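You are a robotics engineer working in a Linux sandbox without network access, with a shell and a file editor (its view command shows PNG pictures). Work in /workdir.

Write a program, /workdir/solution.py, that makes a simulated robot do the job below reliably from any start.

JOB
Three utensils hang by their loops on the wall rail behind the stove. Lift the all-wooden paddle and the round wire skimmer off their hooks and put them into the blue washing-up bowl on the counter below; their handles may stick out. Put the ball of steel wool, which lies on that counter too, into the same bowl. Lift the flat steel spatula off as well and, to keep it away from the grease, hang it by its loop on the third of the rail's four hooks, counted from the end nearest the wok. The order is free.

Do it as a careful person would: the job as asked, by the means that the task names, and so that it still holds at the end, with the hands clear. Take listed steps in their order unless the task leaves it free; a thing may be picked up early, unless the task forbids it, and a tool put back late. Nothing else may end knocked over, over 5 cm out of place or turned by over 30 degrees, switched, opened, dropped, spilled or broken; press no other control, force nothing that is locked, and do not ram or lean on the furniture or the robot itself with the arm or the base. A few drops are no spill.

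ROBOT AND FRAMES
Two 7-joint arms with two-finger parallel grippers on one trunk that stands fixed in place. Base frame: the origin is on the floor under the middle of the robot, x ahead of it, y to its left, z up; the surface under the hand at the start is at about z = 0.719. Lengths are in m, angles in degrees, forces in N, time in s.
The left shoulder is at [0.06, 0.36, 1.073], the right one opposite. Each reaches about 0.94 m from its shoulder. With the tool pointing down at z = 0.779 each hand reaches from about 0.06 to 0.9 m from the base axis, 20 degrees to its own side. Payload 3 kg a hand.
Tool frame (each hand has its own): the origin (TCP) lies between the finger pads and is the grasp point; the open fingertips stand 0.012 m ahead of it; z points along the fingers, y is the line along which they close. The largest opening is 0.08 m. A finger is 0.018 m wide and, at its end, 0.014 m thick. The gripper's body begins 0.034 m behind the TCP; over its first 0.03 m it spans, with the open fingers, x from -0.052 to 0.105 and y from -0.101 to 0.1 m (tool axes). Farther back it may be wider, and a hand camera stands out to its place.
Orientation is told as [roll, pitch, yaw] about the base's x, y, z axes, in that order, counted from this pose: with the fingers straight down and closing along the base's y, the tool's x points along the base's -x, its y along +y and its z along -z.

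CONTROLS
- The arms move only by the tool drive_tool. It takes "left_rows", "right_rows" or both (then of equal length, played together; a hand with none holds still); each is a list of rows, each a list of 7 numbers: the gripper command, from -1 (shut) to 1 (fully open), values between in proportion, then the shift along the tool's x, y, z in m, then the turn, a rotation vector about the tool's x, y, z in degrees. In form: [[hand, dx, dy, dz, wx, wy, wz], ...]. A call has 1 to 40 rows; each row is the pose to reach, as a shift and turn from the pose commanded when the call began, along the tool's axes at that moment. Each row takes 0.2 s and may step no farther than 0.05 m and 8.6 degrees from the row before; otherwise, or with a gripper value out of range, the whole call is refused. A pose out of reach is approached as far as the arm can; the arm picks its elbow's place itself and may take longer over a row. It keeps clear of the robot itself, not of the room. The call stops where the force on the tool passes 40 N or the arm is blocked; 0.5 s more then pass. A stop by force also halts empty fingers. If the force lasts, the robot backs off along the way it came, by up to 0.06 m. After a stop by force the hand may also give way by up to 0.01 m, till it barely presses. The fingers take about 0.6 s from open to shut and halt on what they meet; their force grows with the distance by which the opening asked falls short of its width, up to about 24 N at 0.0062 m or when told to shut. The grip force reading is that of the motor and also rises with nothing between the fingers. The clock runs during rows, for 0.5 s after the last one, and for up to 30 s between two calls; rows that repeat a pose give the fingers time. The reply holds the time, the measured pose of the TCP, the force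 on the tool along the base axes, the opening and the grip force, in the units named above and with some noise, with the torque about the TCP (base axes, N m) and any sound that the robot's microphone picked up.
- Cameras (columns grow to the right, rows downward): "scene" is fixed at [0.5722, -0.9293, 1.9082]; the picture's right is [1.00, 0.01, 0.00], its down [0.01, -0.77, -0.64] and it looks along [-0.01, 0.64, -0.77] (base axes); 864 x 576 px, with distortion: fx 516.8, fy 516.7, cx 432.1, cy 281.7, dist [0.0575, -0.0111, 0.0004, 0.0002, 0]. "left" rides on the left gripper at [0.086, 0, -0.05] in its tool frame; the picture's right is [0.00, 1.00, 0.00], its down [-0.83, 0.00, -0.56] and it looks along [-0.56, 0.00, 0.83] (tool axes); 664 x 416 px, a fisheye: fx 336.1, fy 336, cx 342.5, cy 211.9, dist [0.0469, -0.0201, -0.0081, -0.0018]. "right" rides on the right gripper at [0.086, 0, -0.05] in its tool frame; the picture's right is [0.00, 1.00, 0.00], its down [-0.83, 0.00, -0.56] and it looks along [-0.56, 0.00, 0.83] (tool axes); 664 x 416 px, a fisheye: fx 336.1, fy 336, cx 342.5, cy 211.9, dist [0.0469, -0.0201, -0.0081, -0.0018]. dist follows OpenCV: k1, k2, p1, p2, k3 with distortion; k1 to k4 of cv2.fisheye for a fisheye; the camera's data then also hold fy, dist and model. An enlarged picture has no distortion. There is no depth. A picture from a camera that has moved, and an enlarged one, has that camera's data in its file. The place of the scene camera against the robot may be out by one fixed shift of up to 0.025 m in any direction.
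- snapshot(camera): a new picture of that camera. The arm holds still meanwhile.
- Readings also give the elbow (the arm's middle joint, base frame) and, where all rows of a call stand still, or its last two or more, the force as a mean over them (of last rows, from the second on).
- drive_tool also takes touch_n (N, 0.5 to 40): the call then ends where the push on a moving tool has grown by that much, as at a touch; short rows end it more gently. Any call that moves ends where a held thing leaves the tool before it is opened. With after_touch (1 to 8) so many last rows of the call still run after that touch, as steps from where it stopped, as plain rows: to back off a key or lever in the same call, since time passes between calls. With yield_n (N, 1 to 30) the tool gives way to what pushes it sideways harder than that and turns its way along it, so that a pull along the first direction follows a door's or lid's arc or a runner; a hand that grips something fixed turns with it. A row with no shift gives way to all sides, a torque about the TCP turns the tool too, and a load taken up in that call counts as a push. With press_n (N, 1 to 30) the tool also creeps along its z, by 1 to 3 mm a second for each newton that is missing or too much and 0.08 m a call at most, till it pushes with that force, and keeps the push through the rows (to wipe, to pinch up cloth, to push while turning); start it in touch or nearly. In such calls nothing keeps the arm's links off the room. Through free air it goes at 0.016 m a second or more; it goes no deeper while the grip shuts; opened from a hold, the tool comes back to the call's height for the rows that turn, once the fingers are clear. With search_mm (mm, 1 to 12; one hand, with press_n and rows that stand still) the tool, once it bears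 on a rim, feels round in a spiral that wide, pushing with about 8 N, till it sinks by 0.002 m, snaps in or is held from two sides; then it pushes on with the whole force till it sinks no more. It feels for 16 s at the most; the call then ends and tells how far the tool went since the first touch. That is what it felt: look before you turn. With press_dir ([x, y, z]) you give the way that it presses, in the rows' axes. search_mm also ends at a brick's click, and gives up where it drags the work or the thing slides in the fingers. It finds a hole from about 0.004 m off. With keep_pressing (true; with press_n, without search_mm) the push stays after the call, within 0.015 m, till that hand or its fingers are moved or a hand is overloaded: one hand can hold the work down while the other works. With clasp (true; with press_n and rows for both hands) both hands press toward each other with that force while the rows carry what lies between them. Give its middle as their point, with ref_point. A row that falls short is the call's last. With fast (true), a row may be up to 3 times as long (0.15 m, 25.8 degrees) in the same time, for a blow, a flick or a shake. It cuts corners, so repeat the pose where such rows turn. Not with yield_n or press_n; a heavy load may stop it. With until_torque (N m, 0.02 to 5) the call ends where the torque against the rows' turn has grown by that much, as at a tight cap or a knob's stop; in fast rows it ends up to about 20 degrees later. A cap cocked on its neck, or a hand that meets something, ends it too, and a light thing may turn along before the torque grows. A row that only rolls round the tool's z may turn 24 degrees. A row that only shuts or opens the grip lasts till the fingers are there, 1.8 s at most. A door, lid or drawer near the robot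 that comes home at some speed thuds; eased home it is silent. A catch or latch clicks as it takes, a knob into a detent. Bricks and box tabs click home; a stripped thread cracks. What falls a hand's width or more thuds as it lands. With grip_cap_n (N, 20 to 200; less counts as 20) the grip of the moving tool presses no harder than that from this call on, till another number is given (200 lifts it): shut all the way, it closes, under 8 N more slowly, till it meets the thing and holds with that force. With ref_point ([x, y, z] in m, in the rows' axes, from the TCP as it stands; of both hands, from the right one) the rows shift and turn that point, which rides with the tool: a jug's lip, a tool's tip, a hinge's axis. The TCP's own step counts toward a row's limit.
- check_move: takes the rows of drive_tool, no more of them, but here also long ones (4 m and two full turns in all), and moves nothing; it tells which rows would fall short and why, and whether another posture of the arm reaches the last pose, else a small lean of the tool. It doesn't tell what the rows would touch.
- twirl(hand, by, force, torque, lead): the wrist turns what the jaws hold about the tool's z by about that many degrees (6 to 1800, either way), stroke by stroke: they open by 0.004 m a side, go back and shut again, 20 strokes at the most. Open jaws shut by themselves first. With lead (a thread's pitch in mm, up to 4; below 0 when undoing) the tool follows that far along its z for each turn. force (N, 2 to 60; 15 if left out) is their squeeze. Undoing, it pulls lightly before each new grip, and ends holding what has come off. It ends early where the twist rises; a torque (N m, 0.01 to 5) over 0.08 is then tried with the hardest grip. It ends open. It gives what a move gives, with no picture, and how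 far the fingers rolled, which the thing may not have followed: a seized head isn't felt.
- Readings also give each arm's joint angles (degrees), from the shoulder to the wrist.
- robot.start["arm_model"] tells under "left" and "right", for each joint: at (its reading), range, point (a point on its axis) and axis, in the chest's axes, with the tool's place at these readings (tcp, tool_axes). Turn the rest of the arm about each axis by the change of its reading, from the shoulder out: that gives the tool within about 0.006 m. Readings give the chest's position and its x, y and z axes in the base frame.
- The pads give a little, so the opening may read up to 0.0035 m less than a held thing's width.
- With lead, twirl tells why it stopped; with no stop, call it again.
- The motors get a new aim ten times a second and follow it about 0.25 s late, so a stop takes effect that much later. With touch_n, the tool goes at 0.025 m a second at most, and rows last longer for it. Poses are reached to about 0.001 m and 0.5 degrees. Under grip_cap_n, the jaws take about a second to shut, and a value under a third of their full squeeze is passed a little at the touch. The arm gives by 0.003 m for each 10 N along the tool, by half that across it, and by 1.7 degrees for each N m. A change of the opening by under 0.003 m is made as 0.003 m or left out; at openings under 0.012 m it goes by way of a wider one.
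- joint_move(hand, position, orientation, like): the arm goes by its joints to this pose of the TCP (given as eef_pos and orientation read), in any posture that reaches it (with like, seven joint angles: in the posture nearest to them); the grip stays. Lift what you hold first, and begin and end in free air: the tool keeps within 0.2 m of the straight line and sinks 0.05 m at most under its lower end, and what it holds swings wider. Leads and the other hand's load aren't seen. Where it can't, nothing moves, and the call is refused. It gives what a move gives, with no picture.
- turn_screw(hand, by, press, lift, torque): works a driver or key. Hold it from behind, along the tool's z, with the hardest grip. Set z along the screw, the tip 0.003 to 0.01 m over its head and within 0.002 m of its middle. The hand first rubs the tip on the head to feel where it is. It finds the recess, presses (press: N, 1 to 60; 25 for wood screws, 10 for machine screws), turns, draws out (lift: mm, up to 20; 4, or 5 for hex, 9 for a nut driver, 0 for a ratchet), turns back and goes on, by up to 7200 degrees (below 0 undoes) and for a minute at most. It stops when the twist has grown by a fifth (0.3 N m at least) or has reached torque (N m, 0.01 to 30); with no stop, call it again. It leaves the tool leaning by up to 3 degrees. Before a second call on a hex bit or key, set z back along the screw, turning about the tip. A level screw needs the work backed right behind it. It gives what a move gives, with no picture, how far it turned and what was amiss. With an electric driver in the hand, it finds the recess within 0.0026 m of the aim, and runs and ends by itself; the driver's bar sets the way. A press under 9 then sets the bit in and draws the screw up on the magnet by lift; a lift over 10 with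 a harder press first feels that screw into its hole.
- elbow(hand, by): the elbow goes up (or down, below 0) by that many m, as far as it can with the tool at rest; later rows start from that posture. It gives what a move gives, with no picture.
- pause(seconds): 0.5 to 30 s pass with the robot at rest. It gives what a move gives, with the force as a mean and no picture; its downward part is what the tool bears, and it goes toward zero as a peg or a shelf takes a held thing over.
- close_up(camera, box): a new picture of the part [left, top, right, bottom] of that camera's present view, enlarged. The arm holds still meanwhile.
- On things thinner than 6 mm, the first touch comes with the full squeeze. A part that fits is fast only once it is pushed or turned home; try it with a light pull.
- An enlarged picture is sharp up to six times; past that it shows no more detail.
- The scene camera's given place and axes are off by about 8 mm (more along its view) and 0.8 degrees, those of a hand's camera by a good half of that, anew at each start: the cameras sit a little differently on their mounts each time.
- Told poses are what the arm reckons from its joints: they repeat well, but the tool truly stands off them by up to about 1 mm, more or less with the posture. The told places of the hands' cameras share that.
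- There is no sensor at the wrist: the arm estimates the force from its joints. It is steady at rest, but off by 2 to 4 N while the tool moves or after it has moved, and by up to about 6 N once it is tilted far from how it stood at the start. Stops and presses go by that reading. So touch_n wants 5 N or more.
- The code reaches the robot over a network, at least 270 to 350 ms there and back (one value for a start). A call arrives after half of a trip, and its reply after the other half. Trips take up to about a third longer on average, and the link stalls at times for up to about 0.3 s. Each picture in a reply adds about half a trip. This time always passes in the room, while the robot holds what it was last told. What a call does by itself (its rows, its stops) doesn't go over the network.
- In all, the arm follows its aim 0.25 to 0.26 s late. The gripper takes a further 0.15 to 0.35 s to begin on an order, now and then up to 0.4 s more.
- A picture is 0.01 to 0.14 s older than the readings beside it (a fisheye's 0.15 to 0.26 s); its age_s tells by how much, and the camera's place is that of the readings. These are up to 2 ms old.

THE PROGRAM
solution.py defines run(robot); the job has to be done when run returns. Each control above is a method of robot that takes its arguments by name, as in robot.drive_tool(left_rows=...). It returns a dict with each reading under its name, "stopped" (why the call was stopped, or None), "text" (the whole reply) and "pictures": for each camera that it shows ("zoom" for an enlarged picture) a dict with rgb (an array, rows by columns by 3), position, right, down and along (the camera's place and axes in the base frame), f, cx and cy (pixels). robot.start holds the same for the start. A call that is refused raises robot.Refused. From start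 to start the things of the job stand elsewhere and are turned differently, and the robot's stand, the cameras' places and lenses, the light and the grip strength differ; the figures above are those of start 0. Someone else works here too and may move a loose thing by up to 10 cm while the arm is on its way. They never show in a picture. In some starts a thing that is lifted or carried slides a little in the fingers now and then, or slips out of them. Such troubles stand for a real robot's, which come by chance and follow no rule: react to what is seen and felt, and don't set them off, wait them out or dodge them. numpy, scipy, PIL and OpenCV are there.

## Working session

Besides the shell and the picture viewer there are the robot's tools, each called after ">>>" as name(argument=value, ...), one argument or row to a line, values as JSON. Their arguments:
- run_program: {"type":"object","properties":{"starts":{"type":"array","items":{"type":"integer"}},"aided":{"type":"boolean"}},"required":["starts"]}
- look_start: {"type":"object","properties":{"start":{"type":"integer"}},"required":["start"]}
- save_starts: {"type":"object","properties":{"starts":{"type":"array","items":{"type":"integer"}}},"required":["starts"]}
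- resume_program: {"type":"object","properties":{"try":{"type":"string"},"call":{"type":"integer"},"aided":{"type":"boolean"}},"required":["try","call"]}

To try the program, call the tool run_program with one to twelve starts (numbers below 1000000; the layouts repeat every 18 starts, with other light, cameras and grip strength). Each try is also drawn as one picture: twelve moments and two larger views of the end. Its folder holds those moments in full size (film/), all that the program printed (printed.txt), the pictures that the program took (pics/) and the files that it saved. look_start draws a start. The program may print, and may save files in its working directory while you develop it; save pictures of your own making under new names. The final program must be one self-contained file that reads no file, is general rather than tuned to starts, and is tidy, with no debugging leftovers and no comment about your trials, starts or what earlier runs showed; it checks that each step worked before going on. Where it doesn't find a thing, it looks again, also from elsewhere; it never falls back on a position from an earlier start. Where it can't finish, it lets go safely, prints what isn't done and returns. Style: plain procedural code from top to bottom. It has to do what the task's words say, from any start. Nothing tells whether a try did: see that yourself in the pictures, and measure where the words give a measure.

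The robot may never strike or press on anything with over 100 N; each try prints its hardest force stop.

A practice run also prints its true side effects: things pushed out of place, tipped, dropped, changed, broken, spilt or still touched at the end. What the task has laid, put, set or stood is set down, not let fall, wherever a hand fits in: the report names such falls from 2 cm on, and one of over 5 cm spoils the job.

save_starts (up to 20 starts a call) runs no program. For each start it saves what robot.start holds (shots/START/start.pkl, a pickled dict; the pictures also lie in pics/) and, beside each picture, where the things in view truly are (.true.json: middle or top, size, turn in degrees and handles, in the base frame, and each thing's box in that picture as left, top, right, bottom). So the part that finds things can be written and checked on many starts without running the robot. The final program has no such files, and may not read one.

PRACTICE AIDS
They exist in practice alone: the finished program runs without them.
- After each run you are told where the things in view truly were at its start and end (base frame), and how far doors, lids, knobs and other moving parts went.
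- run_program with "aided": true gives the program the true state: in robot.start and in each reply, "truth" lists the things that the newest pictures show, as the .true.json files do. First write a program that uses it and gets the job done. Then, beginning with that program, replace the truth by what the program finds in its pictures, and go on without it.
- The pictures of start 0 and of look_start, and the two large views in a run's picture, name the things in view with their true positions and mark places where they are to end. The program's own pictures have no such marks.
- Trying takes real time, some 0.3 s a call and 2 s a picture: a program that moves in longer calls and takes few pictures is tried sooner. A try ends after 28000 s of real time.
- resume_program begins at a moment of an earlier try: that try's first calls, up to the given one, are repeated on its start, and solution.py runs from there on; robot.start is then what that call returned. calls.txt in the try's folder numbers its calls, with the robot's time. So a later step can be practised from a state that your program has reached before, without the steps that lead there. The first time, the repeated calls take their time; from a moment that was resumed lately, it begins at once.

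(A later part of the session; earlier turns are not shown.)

View /workdir/pics/sheetR.png

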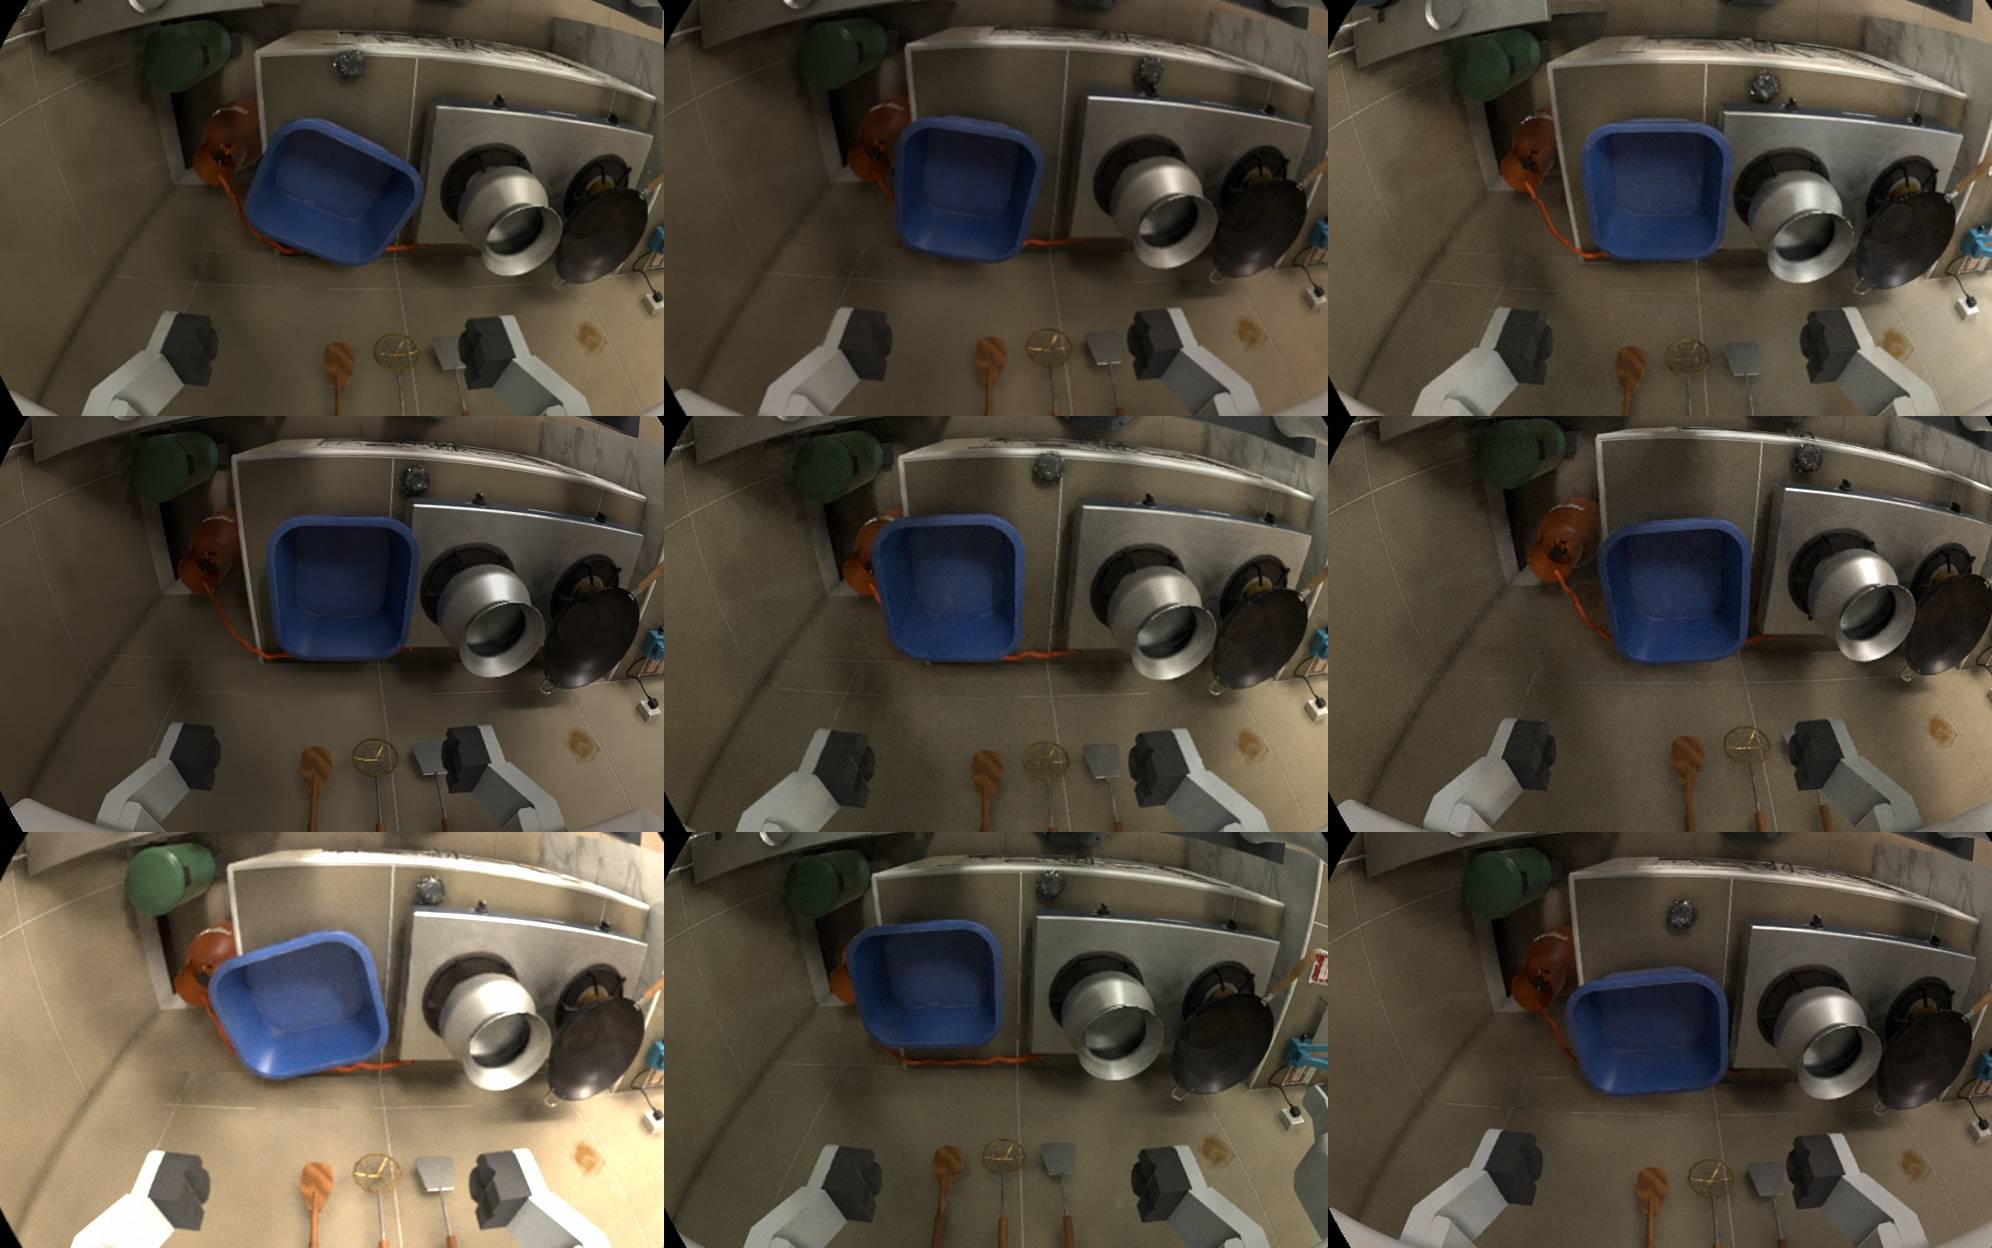

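```bash
mkdir -p /workdir/dev; cd /workdir; cat > dev/lib.py <<'EOF'
import numpy as np, cv2, pickle
from scipy.spatial.transform import Rotation as Rot
DOWN = np.diag([-1.0, 1.0, -1.0])
def ori(roll=0, pitch=0, yaw=0):
    return Rot.from_euler('xyz', [roll, pitch, yaw], degrees=True).as_matrix() @ DOWN
S = {}
def note(r):
    S['r'] = r
    return r
def pose(hand='right'):
    r = S['r']
    return np.array(r[hand + '_eef_pos'], float), ori(*r[hand + '_orientation'])
def move(robot, way, grip, hand='right', step=0.045, turn=8.0, hold=0, **kw):
    if isinstance(way, tuple): way = [way]
    p, R = pose(hand)
    pts = []
    for q, Q in way:
        q = np.array(q, float)
        rv = Rot.from_matrix(R.T @ Q).as_rotvec()
        n = max(1, int(np.ceil(max(np.linalg.norm(q - p) / step, np.degrees(np.linalg.norm(rv)) / turn))))
        for i in range(1, n + 1):
            pts.append((p + (q - p) * i / n, R @ Rot.from_rotvec(rv * i / n).as_matrix()))
        p, R = q, Q
    pts += [pts[-1]] * hold
    while pts:
        p, R = pose(hand)
        part, pts = pts[:40], pts[40:]
        rows = [[grip, *(R.T @ (q - p)), *Rot.from_matrix(R.T @ Q).as_rotvec(degrees=True)] for q, Q in part]
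        r = note(robot.drive_tool(**{hand + '_rows': [[float(v) for v in row] for row in rows]}, **kw))
        if r['stopped']: break
    return r
def show(tag, hand='right'):
    r = S['r']
    print(tag, 't', r['t'], r[hand+'_eef_pos'], r[hand+'_orientation'], 'F', r[hand+'_ft_force'], 'T', r[hand+'_torque'], 'gap', r[hand+'_finger_gap'], r[hand+'_finger_force'], 'q', r[hand+'_joint angles'], 'stop', r['stopped'])
def project(pic, P):
    P = np.atleast_2d(P) - pic['position']
    x, y, z = P @ pic['right'], P @ pic['down'], P @ pic['along']
    fy = pic.get('fy', pic['f'])
    if pic.get('model') == 'fisheye':
        r = np.hypot(x, y) + 1e-12
        th = np.arctan2(r, z); k = pic['dist']
        d = th * (1 + k[0]*th**2 + k[1]*th**4 + k[2]*th**6 + k[3]*th**8) / r
        return np.stack([pic['cx'] + pic['f']*x*d, pic['cy'] + fy*y*d], -1)
    x, y = x / z, y / z
    if pic.get('model') == 'radial':
        k = pic['dist']; r2 = x*x + y*y
        g = 1 + k[0]*r2 + k[1]*r2**2 + k[4]*r2**3
        x, y = x*g + 2*k[2]*x*y + k[3]*(r2 + 2*x*x), y*g + k[2]*(r2 + 2*y*y) + 2*k[3]*x*y
    return np.stack([pic['cx'] + pic['f']*x, pic['cy'] + fy*y], -1)
def rays(pic, uv):
    uv = np.atleast_2d(np.array(uv, float))
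    fy = pic.get('fy', pic['f'])
    x, y = (uv[:, 0] - pic['cx']) / pic['f'], (uv[:, 1] - pic['cy']) / fy
    if pic.get('model') == 'fisheye':
        rd = np.hypot(x, y) + 1e-12; th = rd.copy(); k = pic['dist']
        for _ in range(12): th = rd / (1 + k[0]*th**2 + k[1]*th**4 + k[2]*th**6 + k[3]*th**8)
        d = np.stack([x/rd*np.sin(th), y/rd*np.sin(th), np.cos(th)], -1)
    else:
        if pic.get('model') == 'radial':
            u = cv2.undistortPoints(np.stack([x, y], -1)[:, None], np.eye(3), np.array(pic['dist'], float))[:, 0]
            x, y = u[:, 0], u[:, 1]
        d = np.stack([x, y, np.ones_like(x)], -1)
    d = d @ np.array([pic['right'], pic['down'], pic['along']])
    return d / np.linalg.norm(d, axis=1, keepdims=True)
def zoom(robot, cam, pic, P, half):
    u, v = project(pic, P)[0]
    h, w = pic['rgb'].shape[:2]
    hw = half * w / h
    l = int(np.clip(u - hw, 0, w - 2*hw)); t = int(np.clip(v - half, 0, h - 2*half))
    return robot.close_up(camera=cam, box=[l, t, int(l + 2*hw), int(t + 2*half)])['pictures']['zoom']
def truth(r, name):
    for o in r['truth'] if isinstance(r['truth'], list) else r['truth']['things']:
        if name in o['name']: return o
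EOF
cat > dev/e1.py <<'EOF'
def run(robot):
    note(robot.start)
    print(robot.start['truth'])
    h3 = np.array(truth(robot.start, 'peg')['top'])
    sc = robot.start['pictures']['scene']
    zoom(robot, 'scene', sc, h3 + [0, 0, 0], 48)
    zoom(robot, 'scene', sc, h3 + [0, -0.13, 0], 48)
    r = move(robot, (h3 + [-0.30, 0.065, -0.2], ori(0, -70, 0)), 1); show('a')
    print(r['text']); print(r['pictures'].keys())
    p = note(robot.snapshot(camera='right'))['pictures']['right']
    print(S['r']['text'])
    for k, (d, o) in enumerate([([-0.12, 0, -0.07], (0, -90, 0)), ([-0.07, -0.08, -0.05], (0, -90, 40)), ([-0.09, 0.26, 0.0], (0, -70, 0)), ([-0.07, 0.20, -0.05], (0, -90, 40))]):
        r = move(robot, (h3 + d, ori(*o)), 1); show('b')
        p = note(robot.snapshot(camera='right'))['pictures']['right']
        z = zoom(robot, 'right', p, h3 + [0, 0.26 * (k > 1), 0], 50)
    print({a: b for a, b in z.items() if a != 'rgb'}, z['rgb'].shape)
EOF
cat dev/lib.py dev/e1.py > solution.py
```

```text
(no output)
```

>>> run_program(
  starts=[0],
  aided=true,
)

```text
start 0: the program crashed; ended at 5 s after 4 calls; force stops 0; side effects: none; picture: runs/002_start0/film.png
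truly, at the start (base frame, m): wooden rice paddle middle [0.858, -0.42, 1.222], turned -90.0 degrees; washing up bowl middle [0.637, -0.428, 0.794], turned -91.0 degrees; noodle skimmer middle [0.859, -0.29, 1.21], turned -90.0 degrees; steel scourer middle [0.342, -0.567, 0.737], turned -148.0 degrees; wok spatula middle [0.858, -0.16, 1.217], turned -90.0 degrees; utensil peg three top [0.858, -0.42, 1.383], turned -90.0 degrees
truly, at the end (base frame, m): wooden rice paddle middle [0.858, -0.42, 1.222], turned -90.0 degrees; washing up bowl middle [0.637, -0.428, 0.794], turned -91.0 degrees; noodle skimmer middle [0.859, -0.29, 1.21], turned -90.0 degrees; steel scourer middle [0.342, -0.567, 0.737], turned -148.0 degrees; wok spatula middle [0.858, -0.16, 1.217], turned -90.0 degrees; utensil peg three top [0.858, -0.42, 1.383], turned -90.0 degrees; sticky rice pot middle [0.58, -0.055, 0.943], turned 0.0 degrees
[{'name': 'wooden rice paddle', 'centre': [0.858, -0.42, 1.222], 'size': [0.071, 0.019, 0.334], 'yaw': -90.0, 'tilt': 0, 'foot_top_z': [1.055, 1.389]}, {'name': 'washing up bowl', 'centre': [0.637, -0.428, 0.794], 'size': [0.36, 0.32, 0.15], 'yaw': -91.0, 'tilt': 0, 'foot_top_z': [0.719, 0.869]}, {'name': 'noodle skimmer', 'centre': [0.859, -0.29, 1.21], 'size': [0.108, 0.024, 0.358], 'yaw': -90.0, 'tilt': 1, 'foot_top_z': [1.031, 1.389]}, {'name': 'steel scourer', 'centre': [0.342, -0.567, 0.737], 'size': [0.074, 0.074, 0.035], 'yaw': -148.0, 'tilt': 0, 'foot_top_z': [0.719, 0.754]}, {'name': 'wok spatula', 'centre': [0.858, -0.16, 1.217], 'size': [0.088, 0.019, 0.344], 'yaw': -90.0, 'tilt': 0, 'foot_top_z': [1.045, 1.389]}, {'name': 'utensil peg three', 'top': [0.858, -0.42, 1.383], 'size': [0.008, 0.05], 'yaw': -90.0}]
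a t 4.4 [0.5571, -0.356, 1.184] [0.1, -69.8, -0.4] F [1.3, -1.7, 0.4] T [-0.01, 0.35, 0.01] gap 0.08 0.1 q [-8.0, -23.8, 6.3, 160.2, -6.2, -26.5, 7.3] stop None
t: 4.4
left_eef_pos: [0.3344, -0.0241, 1.453]
left_orientation: [0.0, 0.0, -0.1]
left_ft_force: [0.3, -1.5, -0.4]
left_torque: [0.23, 0.0, -0.05]
left_finger_gap: 0.08
left_finger_force: 0.0
left_joint angles: [49.6, 4.5, 5.5, 52.5, -0.5, 123.0, 54.7]
left_elbow: [0.1231, 0.2741, 1.3821]
right_eef_pos: [0.5571, -0.356, 1.184]
right_orientation: [0.1, -69.8, -0.4]
right_ft_force: [1.3, -1.7, 0.4]
right_torque: [-0.01, 0.35, 0.01]
right_finger_gap: 0.08
right_finger_force: 0.1
right_joint angles: [-8.0, -23.8, 6.3, 160.2, -6.2, -26.5, 7.3]
right_elbow: [0.0089, -0.3441, 1.3946]
right joints allow a turn about the tool's z of: [160.0, -250.0]
chest position: [0.0001, -0.0001, 1.0731]
chest axes: [[1.0, 0.0001, 0.0001], [-0.0001, 1.0, 0.0], [-0.0001, 0.0, 1.0]]
dict_keys([])
taken
Traceback (most recent call last):
  File "solution.py", line 86, in run
    r = move(robot, (h3 + d, ori(*o)), 1); show('b')
  File "solution.py", line 15, in move
    p, R = pose(hand)
           ~~~~^^^^^^
  File "solution.py", line 12, in pose
    return np.array(r[hand + '_eef_pos'], float), ori(*r[hand + '_orientation'])
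                    ~^^^^^^^^^^^^^^^^^^^
KeyError: 'right_eef_pos'
```

```bash
cd /workdir; python3 - <<'EOF'
import re
s=open('dev/lib.py').read()
s=s.replace("""    S['r'] = r
    return r""","""    if 'right_eef_pos' in r: S['r'] = r
    return r""")
open('dev/lib.py','w').write(s)
EOF
cat dev/lib.py dev/e1.py > solution.py
cat > dev/kin.py <<'EOF'
import numpy as np, pickle
from scipy.spatial.transform import Rotation as Rot
from scipy.optimize import least_squares
from lib import ori
d=pickle.load(open('/workdir/shots/0/start.pkl','rb'))
AM=d['arm_model']; CH=np.array([0,0,1.073])
def fk(q,hand='right'):
    m=AM[hand]; R=np.eye(3); t=np.zeros(3); pts=[]
    for i in range(7):
        p=np.array(m['point'][i]); a=np.array(m['axis'][i]); a=a/np.linalg.norm(a)
        pts.append(R@p+t+CH)
        Ri=Rot.from_rotvec(a*np.radians(q[i]-m['at'][i])).as_matrix()
        t=t+R@(p-Ri@p); R=R@Ri
    return R@np.array(m['tcp'])+t+CH, R@np.array(m['tool_axes']).T, np.array(pts)
def ik(p,R,q0=None,hand='right',w=0.0005):
    m=AM[hand]; rg=np.array(m['range']); q0=np.array(m['at'] if q0 is None else q0,float)
    def f(q):
        a,A,_=fk(q,hand)
        return np.r_[(a-p)*100,Rot.from_matrix(R.T@A).as_rotvec(degrees=True)*0.5,(q-q0)*w]
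    s=least_squares(f,np.clip(q0,rg[:,0]+.1,rg[:,1]-.1),bounds=(rg[:,0],rg[:,1]))
    e=f(s.x); return s.x,np.linalg.norm(e[:3])*10,np.linalg.norm(e[3:6])*2
if __name__=='__main__':
    np.set_printoptions(precision=3,suppress=True,linewidth=200)
    print(fk([-8.0, -23.8, 6.3, 160.2, -6.2, -26.5, 7.3]))
    for p,o in [([.96,-.16,1.31],(0,-90,0)),([.96,-.42,1.31],(0,-90,0)),([.86,-.11,1.31],(0,-90,0)),([.7,-.3,1.31],(0,-90,0)),([.6,-.3,1.31],(0,-90,0)),([.55,-.3,1.31],(0,-90,0)),([.31,-.28,.74],(0,0,0)),([.34,-.56,.74],(0,0,0)),([.37,0,.74],(0,0,0)),([.75,-.43,.88],(0,-35,0)),([.63,-.55,.88],(0,-35,-90)),([.63,-.3,.88],(0,-35,90)),([.5,-.43,.88],(0,-35,180))]:
        q,e1,e2=ik(np.array(p),ori(*o)); print(p,o,q.round(0),round(e1,1),round(e2,1),fk(q)[2][3],fk(q)[2][5])
EOF
cd dev; python3 kin.py
```

```text
(array([ 0.557, -0.356,  1.184]), array([[-0.346,  0.004,  0.938],
       [ 0.002,  1.   , -0.004],
       [-0.938,  0.001, -0.346]]), array([[ 0.06 , -0.36 ,  1.073],
       [ 0.06 , -0.36 ,  1.073],
       [-0.066, -0.342,  1.362],
       [ 0.009, -0.344,  1.395],
       [ 0.333, -0.366,  1.174],
       [ 0.333, -0.366,  1.174],
       [ 0.463, -0.356,  1.218]]))
[0.96, -0.16, 1.31] (0, -90, 0) [ 22.  66. -45.  27.  -0.   6.  40.] 8.5 0.1 [ 0.371 -0.296  1.149] [ 0.745 -0.218  1.241]
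[0.96, -0.42, 1.31] (0, -90, 0) [-11.  54.  18.  45.  -5.  -8.  -9.] 0.0 0.0 [ 0.362 -0.394  1.193] [ 0.753 -0.406  1.223]
[0.86, -0.11, 1.31] (0, -90, 0) [   8.   29.   11.   68. -116.   20.  111.] 0.0 0.0 [ 0.28  -0.311  1.309] [ 0.653 -0.192  1.342]
[0.7, -0.3, 1.31] (0, -90, 0) [-80. -14.  81. 127.  -0. -33.  14.] 4.6 1.8 [ 0.129 -0.282  1.382] [ 0.491 -0.319  1.236]
[0.6, -0.3, 1.31] (0, -90, 0) [-34. -25.  36. 146.  -0. -33.  14.] 5.8 2.3 [ 0.028 -0.28   1.388] [ 0.389 -0.318  1.238]
[0.55, -0.3, 1.31] (0, -90, 0) [-24. -32.  27. 154.  -0. -33.  14.] 4.1 1.5 [-0.023 -0.282  1.379] [ 0.34  -0.319  1.234]
[0.31, -0.28, 0.74] (0, 0, 0) [ 16.  21.   3. 173.   4. -14.  14.] 0.0 0.0 [ 0.241 -0.304  1.339] [ 0.225 -0.302  0.947]
[0.34, -0.56, 0.74] (0, 0, 0) [-38.  22.  -3. 160. -20.  -3. -20.] 0.0 0.0 [ 0.213 -0.483  1.334] [ 0.257 -0.53   0.947]
[0.37, 0, 0.74] (0, 0, 0) [ 54.  30.  -3. 138.   8.  12.  43.] 0.0 0.0 [ 0.198 -0.178  1.306] [ 0.306 -0.06   0.947]
[0.75, -0.43, 0.88] (0, -35, 0) [-15.  34.   9. 117.  -4.  -5.  -6.] 0.0 0.0 [ 0.297 -0.412  1.291] [ 0.56  -0.422  0.999]
[0.63, -0.55, 0.88] (0, -35, -90) [ 18.  28. -32. 120. -37.  35. 110.] 0.0 0.0 [ 0.272 -0.337  1.32 ] [ 0.547 -0.456  1.067]
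[0.63, -0.3, 0.88] (0, -35, 90) [  -8.   23.    7.  119.   45.   49. -126.] 0.0 0.0 [ 0.258 -0.379  1.332] [ 0.558 -0.377  1.079]
[0.5, -0.43, 0.88] (0, -35, 180) [-117.  -99.   85.  114.   66.  119.  119.] 3.3 1.0 [ 0.273 -0.116  1.031] [ 0.581 -0.356  1.076]
```

>>> run_program(
  starts=[0],
  aided=true,
)

```text
start 0: the program ran to its end; ended at 18 s after 16 calls; force stops 0; side effects: none; picture: runs/003_start0/film.png
truly, at the start (base frame, m): wooden rice paddle middle [0.858, -0.42, 1.222], turned -90.0 degrees; washing up bowl middle [0.637, -0.428, 0.794], turned -91.0 degrees; noodle skimmer middle [0.859, -0.29, 1.21], turned -90.0 degrees; steel scourer middle [0.342, -0.567, 0.737], turned -148.0 degrees; wok spatula middle [0.858, -0.16, 1.217], turned -90.0 degrees; utensil peg three top [0.858, -0.42, 1.383], turned -90.0 degrees
truly, at the end (base frame, m): wooden rice paddle middle [0.858, -0.42, 1.222], turned -90.0 degrees; washing up bowl middle [0.637, -0.428, 0.794], turned -91.0 degrees; noodle skimmer middle [0.859, -0.29, 1.21], turned -90.0 degrees; steel scourer middle [0.342, -0.567, 0.737], turned -148.0 degrees; wok spatula middle [0.858, -0.16, 1.217], turned -90.0 degrees; utensil peg three top [0.858, -0.42, 1.383], turned -90.0 degrees; extractor fan switch middle [0.859, -0.39, 1.55], turned to -10.0 degrees (shut -10.0, open 10.0)
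truly, parts that move: extractor fan switch turns from -10 (shut) to 10 (open) degrees: -10 at the start, -10 to -10 on the way, -10 at the end
 6.2, 160.3, -6.3, -27.1, 7.1] stop None
t: 4.4
left_eef_pos: [0.3344, -0.0241, 1.453]
left_orientation: [0.0, 0.0, -0.1]
left_ft_force: [0.2, -1.0, -0.5]
left_torque: [0.13, -0.03, -0.04]
left_finger_gap: 0.08
left_finger_force: 0.0
left_joint angles: [49.6, 4.5, 5.5, 52.5, -0.5, 123.0, 54.7]
left_elbow: [0.1231, 0.2741, 1.3821]
right_eef_pos: [0.5568, -0.356, 1.1829]
right_orientation: [-0.4, -70.0, 0.2]
right_ft_force: [1.6, -2.1, 0.7]
right_torque: [-0.01, 0.45, 0.13]
right_finger_gap: 0.08
right_finger_force: 0.1
right_joint angles: [-8.0, -23.6, 6.2, 160.3, -6.3, -27.1, 7.1]
right_elbow: [0.0099, -0.3441, 1.3946]
right joints allow a turn about the tool's z of: [160.0, -250.0]
chest position: [0.0001, -0.0001, 1.0731]
chest axes: [[1.0, 0.0001, 0.0], [-0.0001, 1.0, 0.0], [0.0, 0.0, 1.0]]
dict_keys([])
t: 4.4
left_eef_pos: [0.3344, -0.0241, 1.453]
left_orientation: [0.0, 0.0, -0.1]
left_ft_force: [0.2, -1.0, -0.5]
left_torque: [0.13, -0.03, -0.04]
left_finger_gap: 0.08
left_finger_force: 0.0
left_joint angles: [49.6, 4.5, 5.5, 52.5, -0.5, 123.0, 54.7]
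left_elbow: [0.1231, 0.2741, 1.3821]
right_eef_pos: [0.5568, -0.356, 1.1829]
right_orientation: [-0.4, -70.0, 0.2]
right_ft_force: [1.6, -2.1, 0.7]
right_torque: [-0.01, 0.45, 0.13]
right_finger_gap: 0.08
right_finger_force: 0.1
right_joint angles: [-8.0, -23.6, 6.2, 160.3, -6.3, -27.1, 7.1]
right_elbow: [0.0099, -0.3441, 1.3946]
right joints allow a turn about the tool's z of: [160.0, -250.0]
chest position: [0.0001, -0.0001, 1.0731]
chest axes: [[1.0, 0.0001, 0.0], [-0.0001, 1.0, 0.0], [0.0, 0.0, 1.0]]
b t 7.4 [0.6731, -0.3964, 1.2669] [0.9, -82.3, -0.7] F [1.0, -3.9, 0.0] T [0.15, 0.21, 0.33] gap 0.08 0.1 q [55.5, -10.2, -56.3, 136.0, 1.1, -32.7, -9.2] stop None
b t 10.9 [0.7884, -0.4998, 1.3326] [-67.7, -90.0, 107.7] F [3.2, -1.0, -0.5] T [-0.06, 0.05, -0.01] gap 0.08 0.0 q [108.5, -87.8, -67.8, 90.6, -43.8, 29.4, -39.7] stop None
b t 14.2 [0.7673, -0.1632, 1.3843] [0.5, -70.2, -0.9] F [1.7, -2.6, 0.0] T [0.05, 0.24, 0.05] gap 0.08 0.1 q [144.9, -11.6, -124.1, 89.6, -64.8, 25.2, 60.2] stop None
b t 17.3 [0.788, -0.2172, 1.3333] [-18.2, -89.5, 58.5] F [1.8, 1.3, 0.3] T [0.11, 0.18, -0.18] gap 0.08 0.1 q [125.4, -67.4, -85.9, 93.9, -71.8, 2.8, 4.5] stop None
{'position': array([ 0.7486, -0.2513,  1.2464]), 'right': array([-0.6477,  0.7619,  0.0024]), 'down': array([-0.4244, -0.3634,  0.8294]), 'along': array([0.6327, 0.5362, 0.5587]), 'f': 1340.2, 'cx': 340.6, 'cy': 93.8, 'age_s': 0.182} (664, 664, 3)
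```

```bash
cd /workdir; ls runs/003_start0 runs/003_start0/pics runs/003_start0/film; cat runs/003_start0/calls.txt | cut -c1-200; cat > dev/sheet.py <<'EOF'
import sys
from PIL import Image, ImageDraw
out, cols, h = sys.argv[1], int(sys.argv[2]), int(sys.argv[3])
ims = [Image.open(f).convert('RGB') for f in sys.argv[4:]]
ims = [i.resize((round(i.width*h/i.height), h), Image.LANCZOS) for i in ims]
w = max(i.width for i in ims)
W = Image.new('RGB', (cols*w, -(-len(ims)//cols)*h))
for k, i in enumerate(ims):
    ImageDraw.Draw(i).text((3,3), '/'.join(sys.argv[4+k].split('/')[-3::2])[-40:], fill=(255,255,0))
    W.paste(i, (k%cols*w, k//cols*h))
W.save(out)
EOF
```

```text
runs/003_start0:
calls.txt
film
film.png
pics
printed.txt
solution.py

runs/003_start0/film:
00_0s.png
01_0s.png
02_7s.png
03_7s.png
04_7s.png
05_7s.png
06_14s.png
07_14s.png
08_14s.png
09_14s.png
10_18s.png
11_18s.png

runs/003_start0/pics:
000_left.json
000_left.png
000_right.json
000_right.png
000_scene.json
000_scene.png
001_zoom.json
001_zoom.png
002_zoom.json
002_zoom.png
004_right.json
004_right.png
007_right.json
007_right.png
008_zoom.json
008_zoom.png
010_right.json
010_right.png
011_zoom.json
011_zoom.png
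014_right.json
014_right.png
015_zoom.json
015_zoom.png
017_right.json
017_right.png
018_zoom.json
018_zoom.png
1 0.2 s close_up
2 0.8 s close_up
3 4.4 s drive_tool
4 4.7 s snapshot
5 7.4 s drive_tool
6 7.8 s snapshot
7 8.3 s close_up
8 10.9 s drive_tool
9 11.2 s snapshot
10 11.7 s close_up
11 14.2 s drive_tool
12 14.6 s snapshot
13 15.1 s close_up
14 17.3 s drive_tool
15 17.6 s snapshot
16 18.1 s close_up
```

View /workdir/runs/003_start0/film.png

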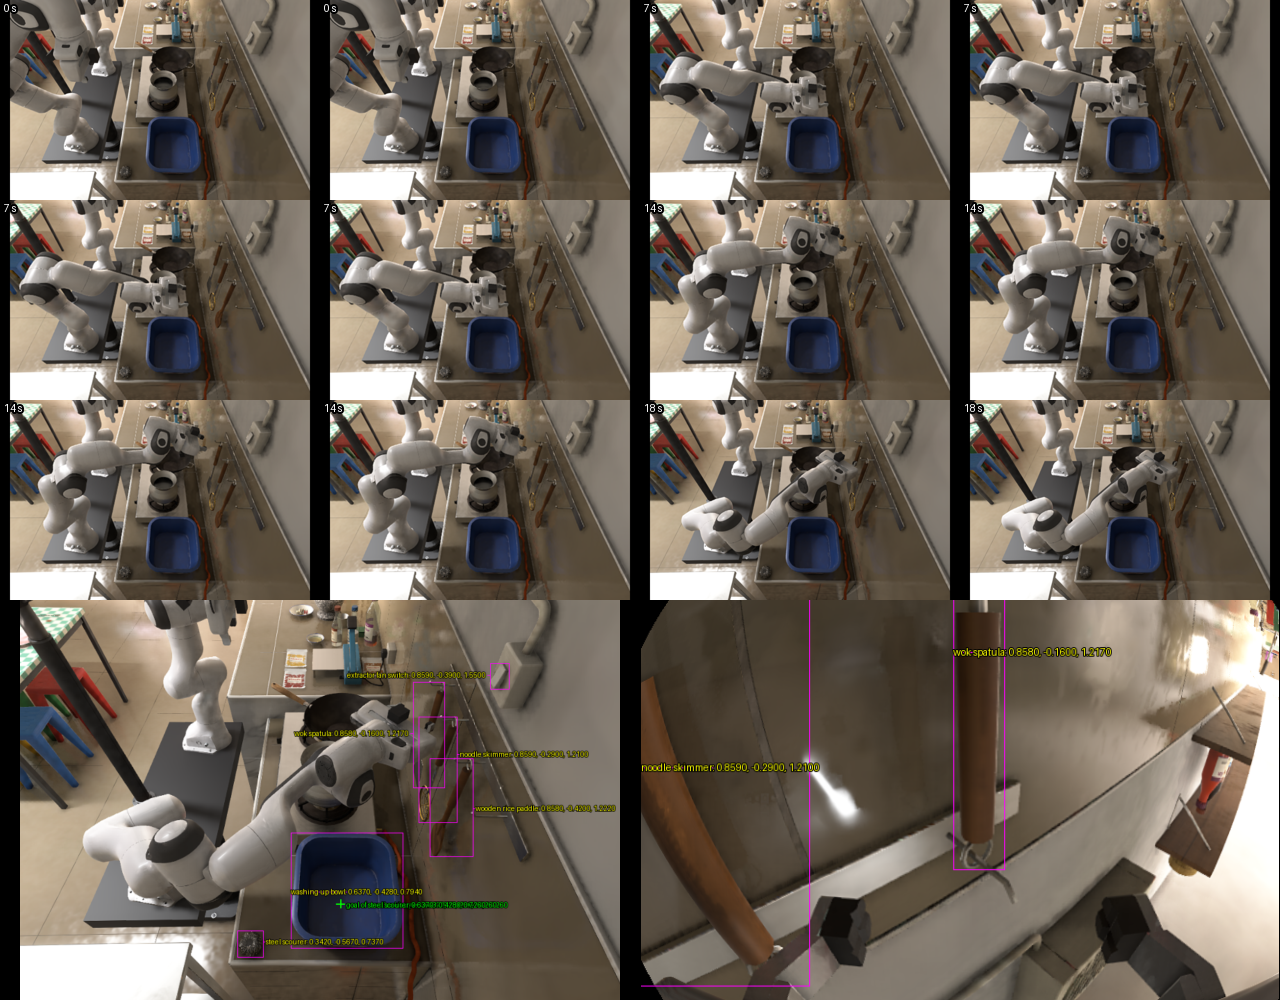

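```bash
cd /workdir; P=runs/003_start0/pics; python3 dev/sheet.py pics/a.png 3 520 $P/001_zoom.png $P/002_zoom.png $P/008_zoom.png $P/011_zoom.png $P/015_zoom.png $P/018_zoom.png; python3 dev/sheet.py pics/b.png 2 416 $P/004_right.png $P/007_right.png $P/010_right.png $P/014_right.png
```

```text
(no output)
```

View /workdir/pics/a.png

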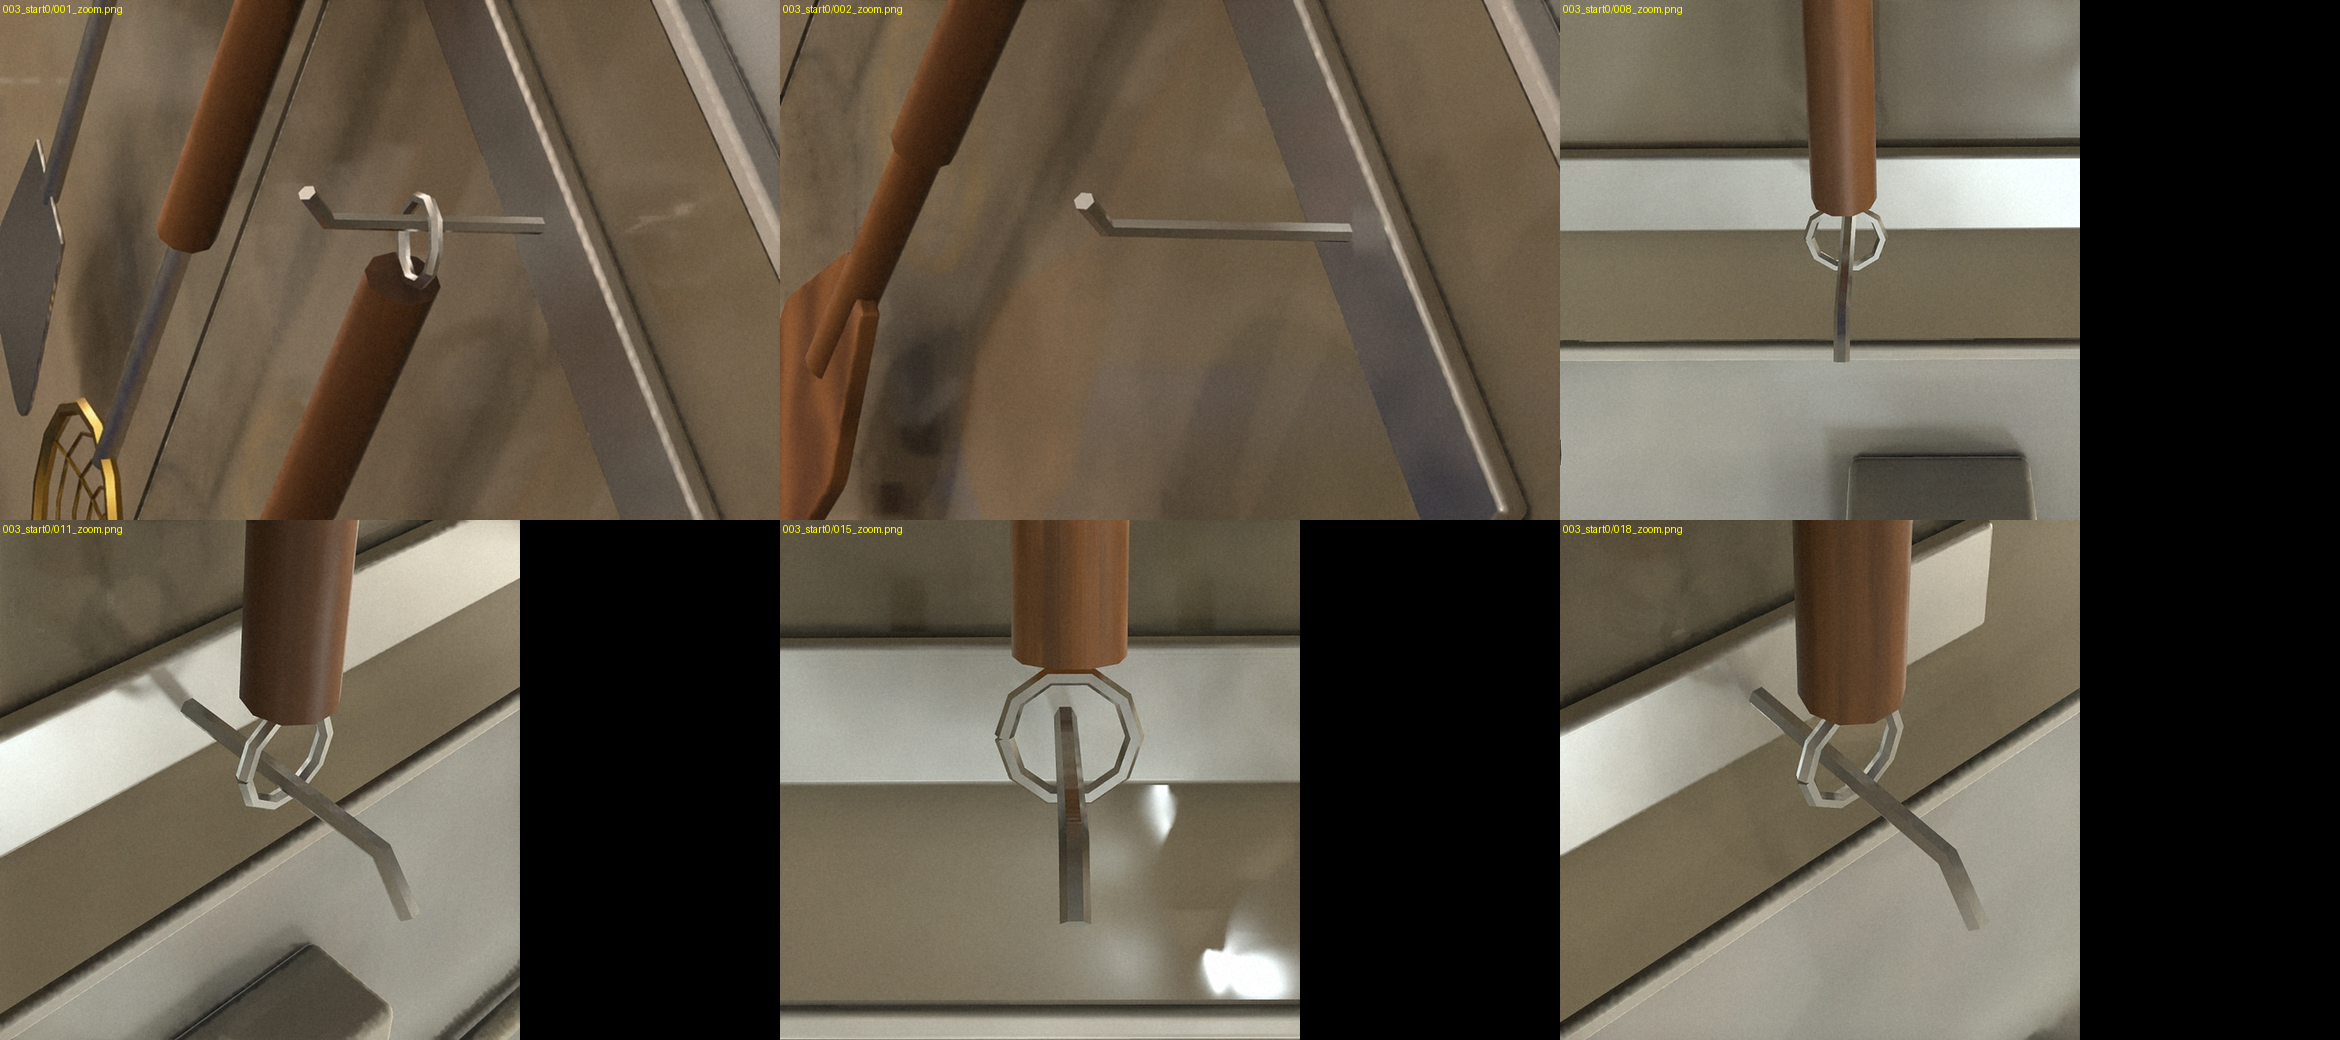

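View /workdir/pics/b.png

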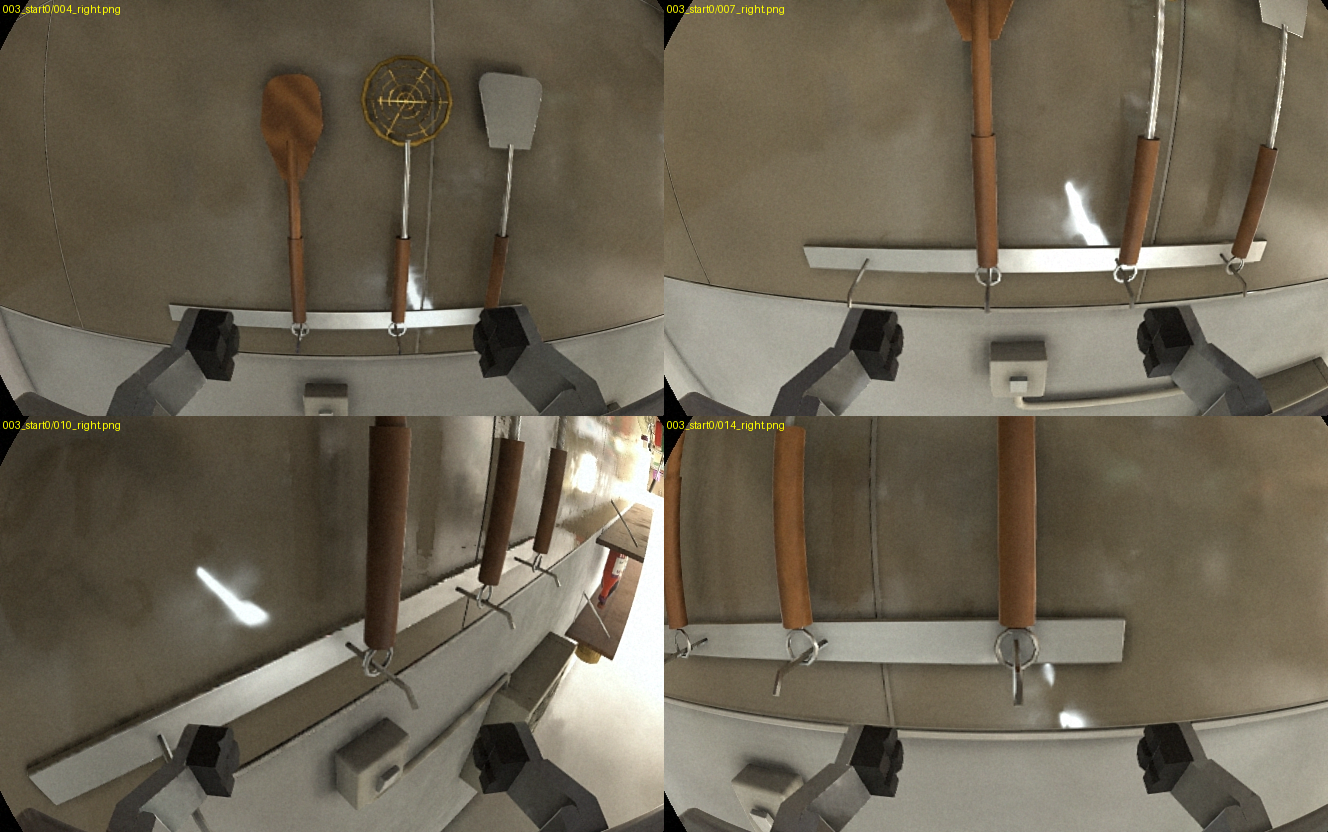

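```bash
cd /workdir/dev; cat > util.py <<'EOF'
import json, numpy as np, cv2
from lib import *
np.set_printoptions(precision=4,suppress=True,linewidth=200)
def load(path):
    path=path.replace('.png','')
    d=json.load(open(path+'.json'))
    d={k:(np.array(v) if isinstance(v,list) else v) for k,v in d.items()}
    d['rgb']=cv2.imread(path+'.png')[:,:,::-1].copy()
    return d
def tri(obs):
    A=np.zeros((3,3)); b=np.zeros(3)
    for pic,uv in obs:
        d=rays(pic,uv)[0]; M=np.eye(3)-np.outer(d,d); A+=M; b+=M@pic['position']
    P=np.linalg.solve(A,b)
    return P,[round(1000*np.linalg.norm(np.cross(rays(p,uv)[0],P-p['position'])),1) for p,uv in obs]
def onplane(pic,uv,ax,val):
    d=rays(pic,uv); return pic['position']+d*((val-pic['position'][ax])/d[:,ax])[:,None]
EOF
python3 - <<'EOF'
from util import *
L=lambda n: load('../runs/003_start0/pics/'+n)
a,b,c,d=L('015_zoom'),L('018_zoom'),L('008_zoom'),L('011_zoom')
print('root',tri([(a,(365,242.6)),(b,(251.6,222))]))
print('tip',tri([(a,(376.7,512)),(b,(533.8,519.7))]))
print('ring',tri([(a,(369.7,275.8)),(b,(370,292))]))
print('tip3',tri([(c,(360,461)),(d,(521,507))]))
print('018 on y',onplane(b,[(251.6,222),(495.5,431.6),(533.8,519.7),(370,292)],1,-0.16))
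print('011 on y',onplane(d,[(238.8,237.5),(486.5,422.7),(521,507)],1,-0.42))
print('ring px',onplane(a,[(276,278),(464,276),(298,278),(442,276),(370,190),(370,362),(370,210),(370,345),(296,170),(445,170)],0,0.858))
s=L('002_zoom'); print('scene',onplane(s,np.array([(572,232),(328,228),(304,201)])/520*576,1,-0.55))
s=L('001_zoom'); print('scene',onplane(s,np.array([(544,226),(328,219),(307,192),(420,237)])/520*576,1,-0.42))
e=L('004_right'); print(onplane(e,[(296,237),(299,322),(402,237),(399,322),(501,236),(292,73),(293,183),(407,55),(407,146),(511,72),(511,149),(479,90),(542,90)],0,0.858))
print('rail',onplane(e,[(170,304),(168,317),(523,305),(350,310),(350,328)],0,0.896))
EOF
```

```text
root (array([ 0.8821, -0.1558,  1.3794]), [np.float64(1.2), np.float64(1.2)])
tip (array([ 0.8204, -0.1567,  1.3906]), [np.float64(1.4), np.float64(1.4)])
ring (array([ 0.8543, -0.1559,  1.3752]), [np.float64(0.9), np.float64(0.9)])
tip3 (array([ 0.8227, -0.4148,  1.3938]), [np.float64(1.7), np.float64(1.7)])
018 on y [[ 0.8772 -0.16    1.3756]
 [ 0.8259 -0.16    1.378 ]
 [ 0.8182 -0.16    1.388 ]
 [ 0.8502 -0.16    1.371 ]]
011 on y [[ 0.8784 -0.42    1.3775]
 [ 0.8265 -0.42    1.3792]
 [ 0.8188 -0.42    1.3894]]
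ring px [[ 0.858  -0.1673  1.376 ]
 [ 0.858  -0.1429  1.3758]
 [ 0.858  -0.1645  1.376 ]
 [ 0.858  -0.1457  1.3758]
 [ 0.858  -0.1552  1.3642]
 [ 0.858  -0.155   1.3877]
 [ 0.858  -0.1552  1.3668]
 [ 0.858  -0.1551  1.3853]
 [ 0.858  -0.1646  1.3615]
 [ 0.858  -0.1456  1.3616]]
scene [[ 0.893  -0.55    1.3948]
 [ 0.8382 -0.55    1.3952]
 [ 0.8296 -0.55    1.4052]]
scene [[ 0.8909 -0.42    1.3964]
 [ 0.8357 -0.42    1.398 ]
 [ 0.8277 -0.42    1.4075]
 [ 0.8609 -0.42    1.3919]]
[[ 0.858  -0.4123  1.2468]
 [ 0.858  -0.4142  1.3661]
 [ 0.858  -0.2853  1.2468]
 [ 0.858  -0.2817  1.3666]
 [ 0.858  -0.155   1.2473]
 [ 0.858  -0.4129  1.0566]
 [ 0.858  -0.4136  1.1815]
 [ 0.858  -0.2849  1.0351]
 [ 0.858  -0.2837  1.1387]
 [ 0.858  -0.1562  1.0437]
 [ 0.858  -0.1531  1.1371]
 [ 0.858  -0.1986  1.0698]
 [ 0.858  -0.1111  1.0607]]
rail [[ 0.896  -0.6233  1.3726]
 [ 0.896  -0.6327  1.3972]
 [ 0.896  -0.0749  1.3753]
 [ 0.896  -0.346   1.3694]
 [ 0.896  -0.3457  1.4004]]
```

```bash
cd /workdir/dev; cat > e2.py <<'EOF'
def run(robot):
    note(robot.start)
    T = robot.start
    b = np.array(truth(T, 'bowl')['centre']); s = np.array(truth(T, 'scourer')['centre'])
    def look(P, half=60, cam='right'):
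        p = robot.snapshot(camera=cam)['pictures'][cam]
        if P is not None: zoom(robot, cam, p, P, half)
    move(robot, ([0.62, -0.42, 1.12], ori(0, 20, 0)), 1); show('a'); look(None)
    move(robot, ([0.52, -0.42, 1.0], ori(0, 0, 0)), 1); show('a'); look(None)
    move(robot, ([0.40, -0.25, 0.95], ori(0, 0, 60)), 1); show('a'); look(s)
    move(robot, ([s[0] - 0.02, s[1], 0.90], ori(0, 10, 0)), 1); show('a'); look(s, 100)
    move(robot, ([s[0] - 0.02, s[1], 0.83], ori(0, -10, 0)), 1); show('a'); look(s, 120)
    move(robot, [([s[0], s[1] - 0.1, 1.0], ori(0, 0, 0)), ([0.45, -0.30, 1.25], ori(0, 0, 0))], 1); show('a')
    move(robot, ([0.45, 0.0, 1.25], ori(0, -56, -90)), 1, hand='left'); show('l', 'left'); look([0.45, -0.3, 1.29], 100, 'left')
    move(robot, ([0.45, -0.30, 1.25], ori(0, 0, -90)), 1); look([0.45, -0.3, 1.29], 100, 'left')
    move(robot, ([0.45, -0.30, 1.25], ori(0, 0, -90)), -0.5, hold=3); show('c'); look([0.45, -0.3, 1.26], 50, 'left')
EOF
cat lib.py e2.py > ../solution.py
```

```text
(no output)
```

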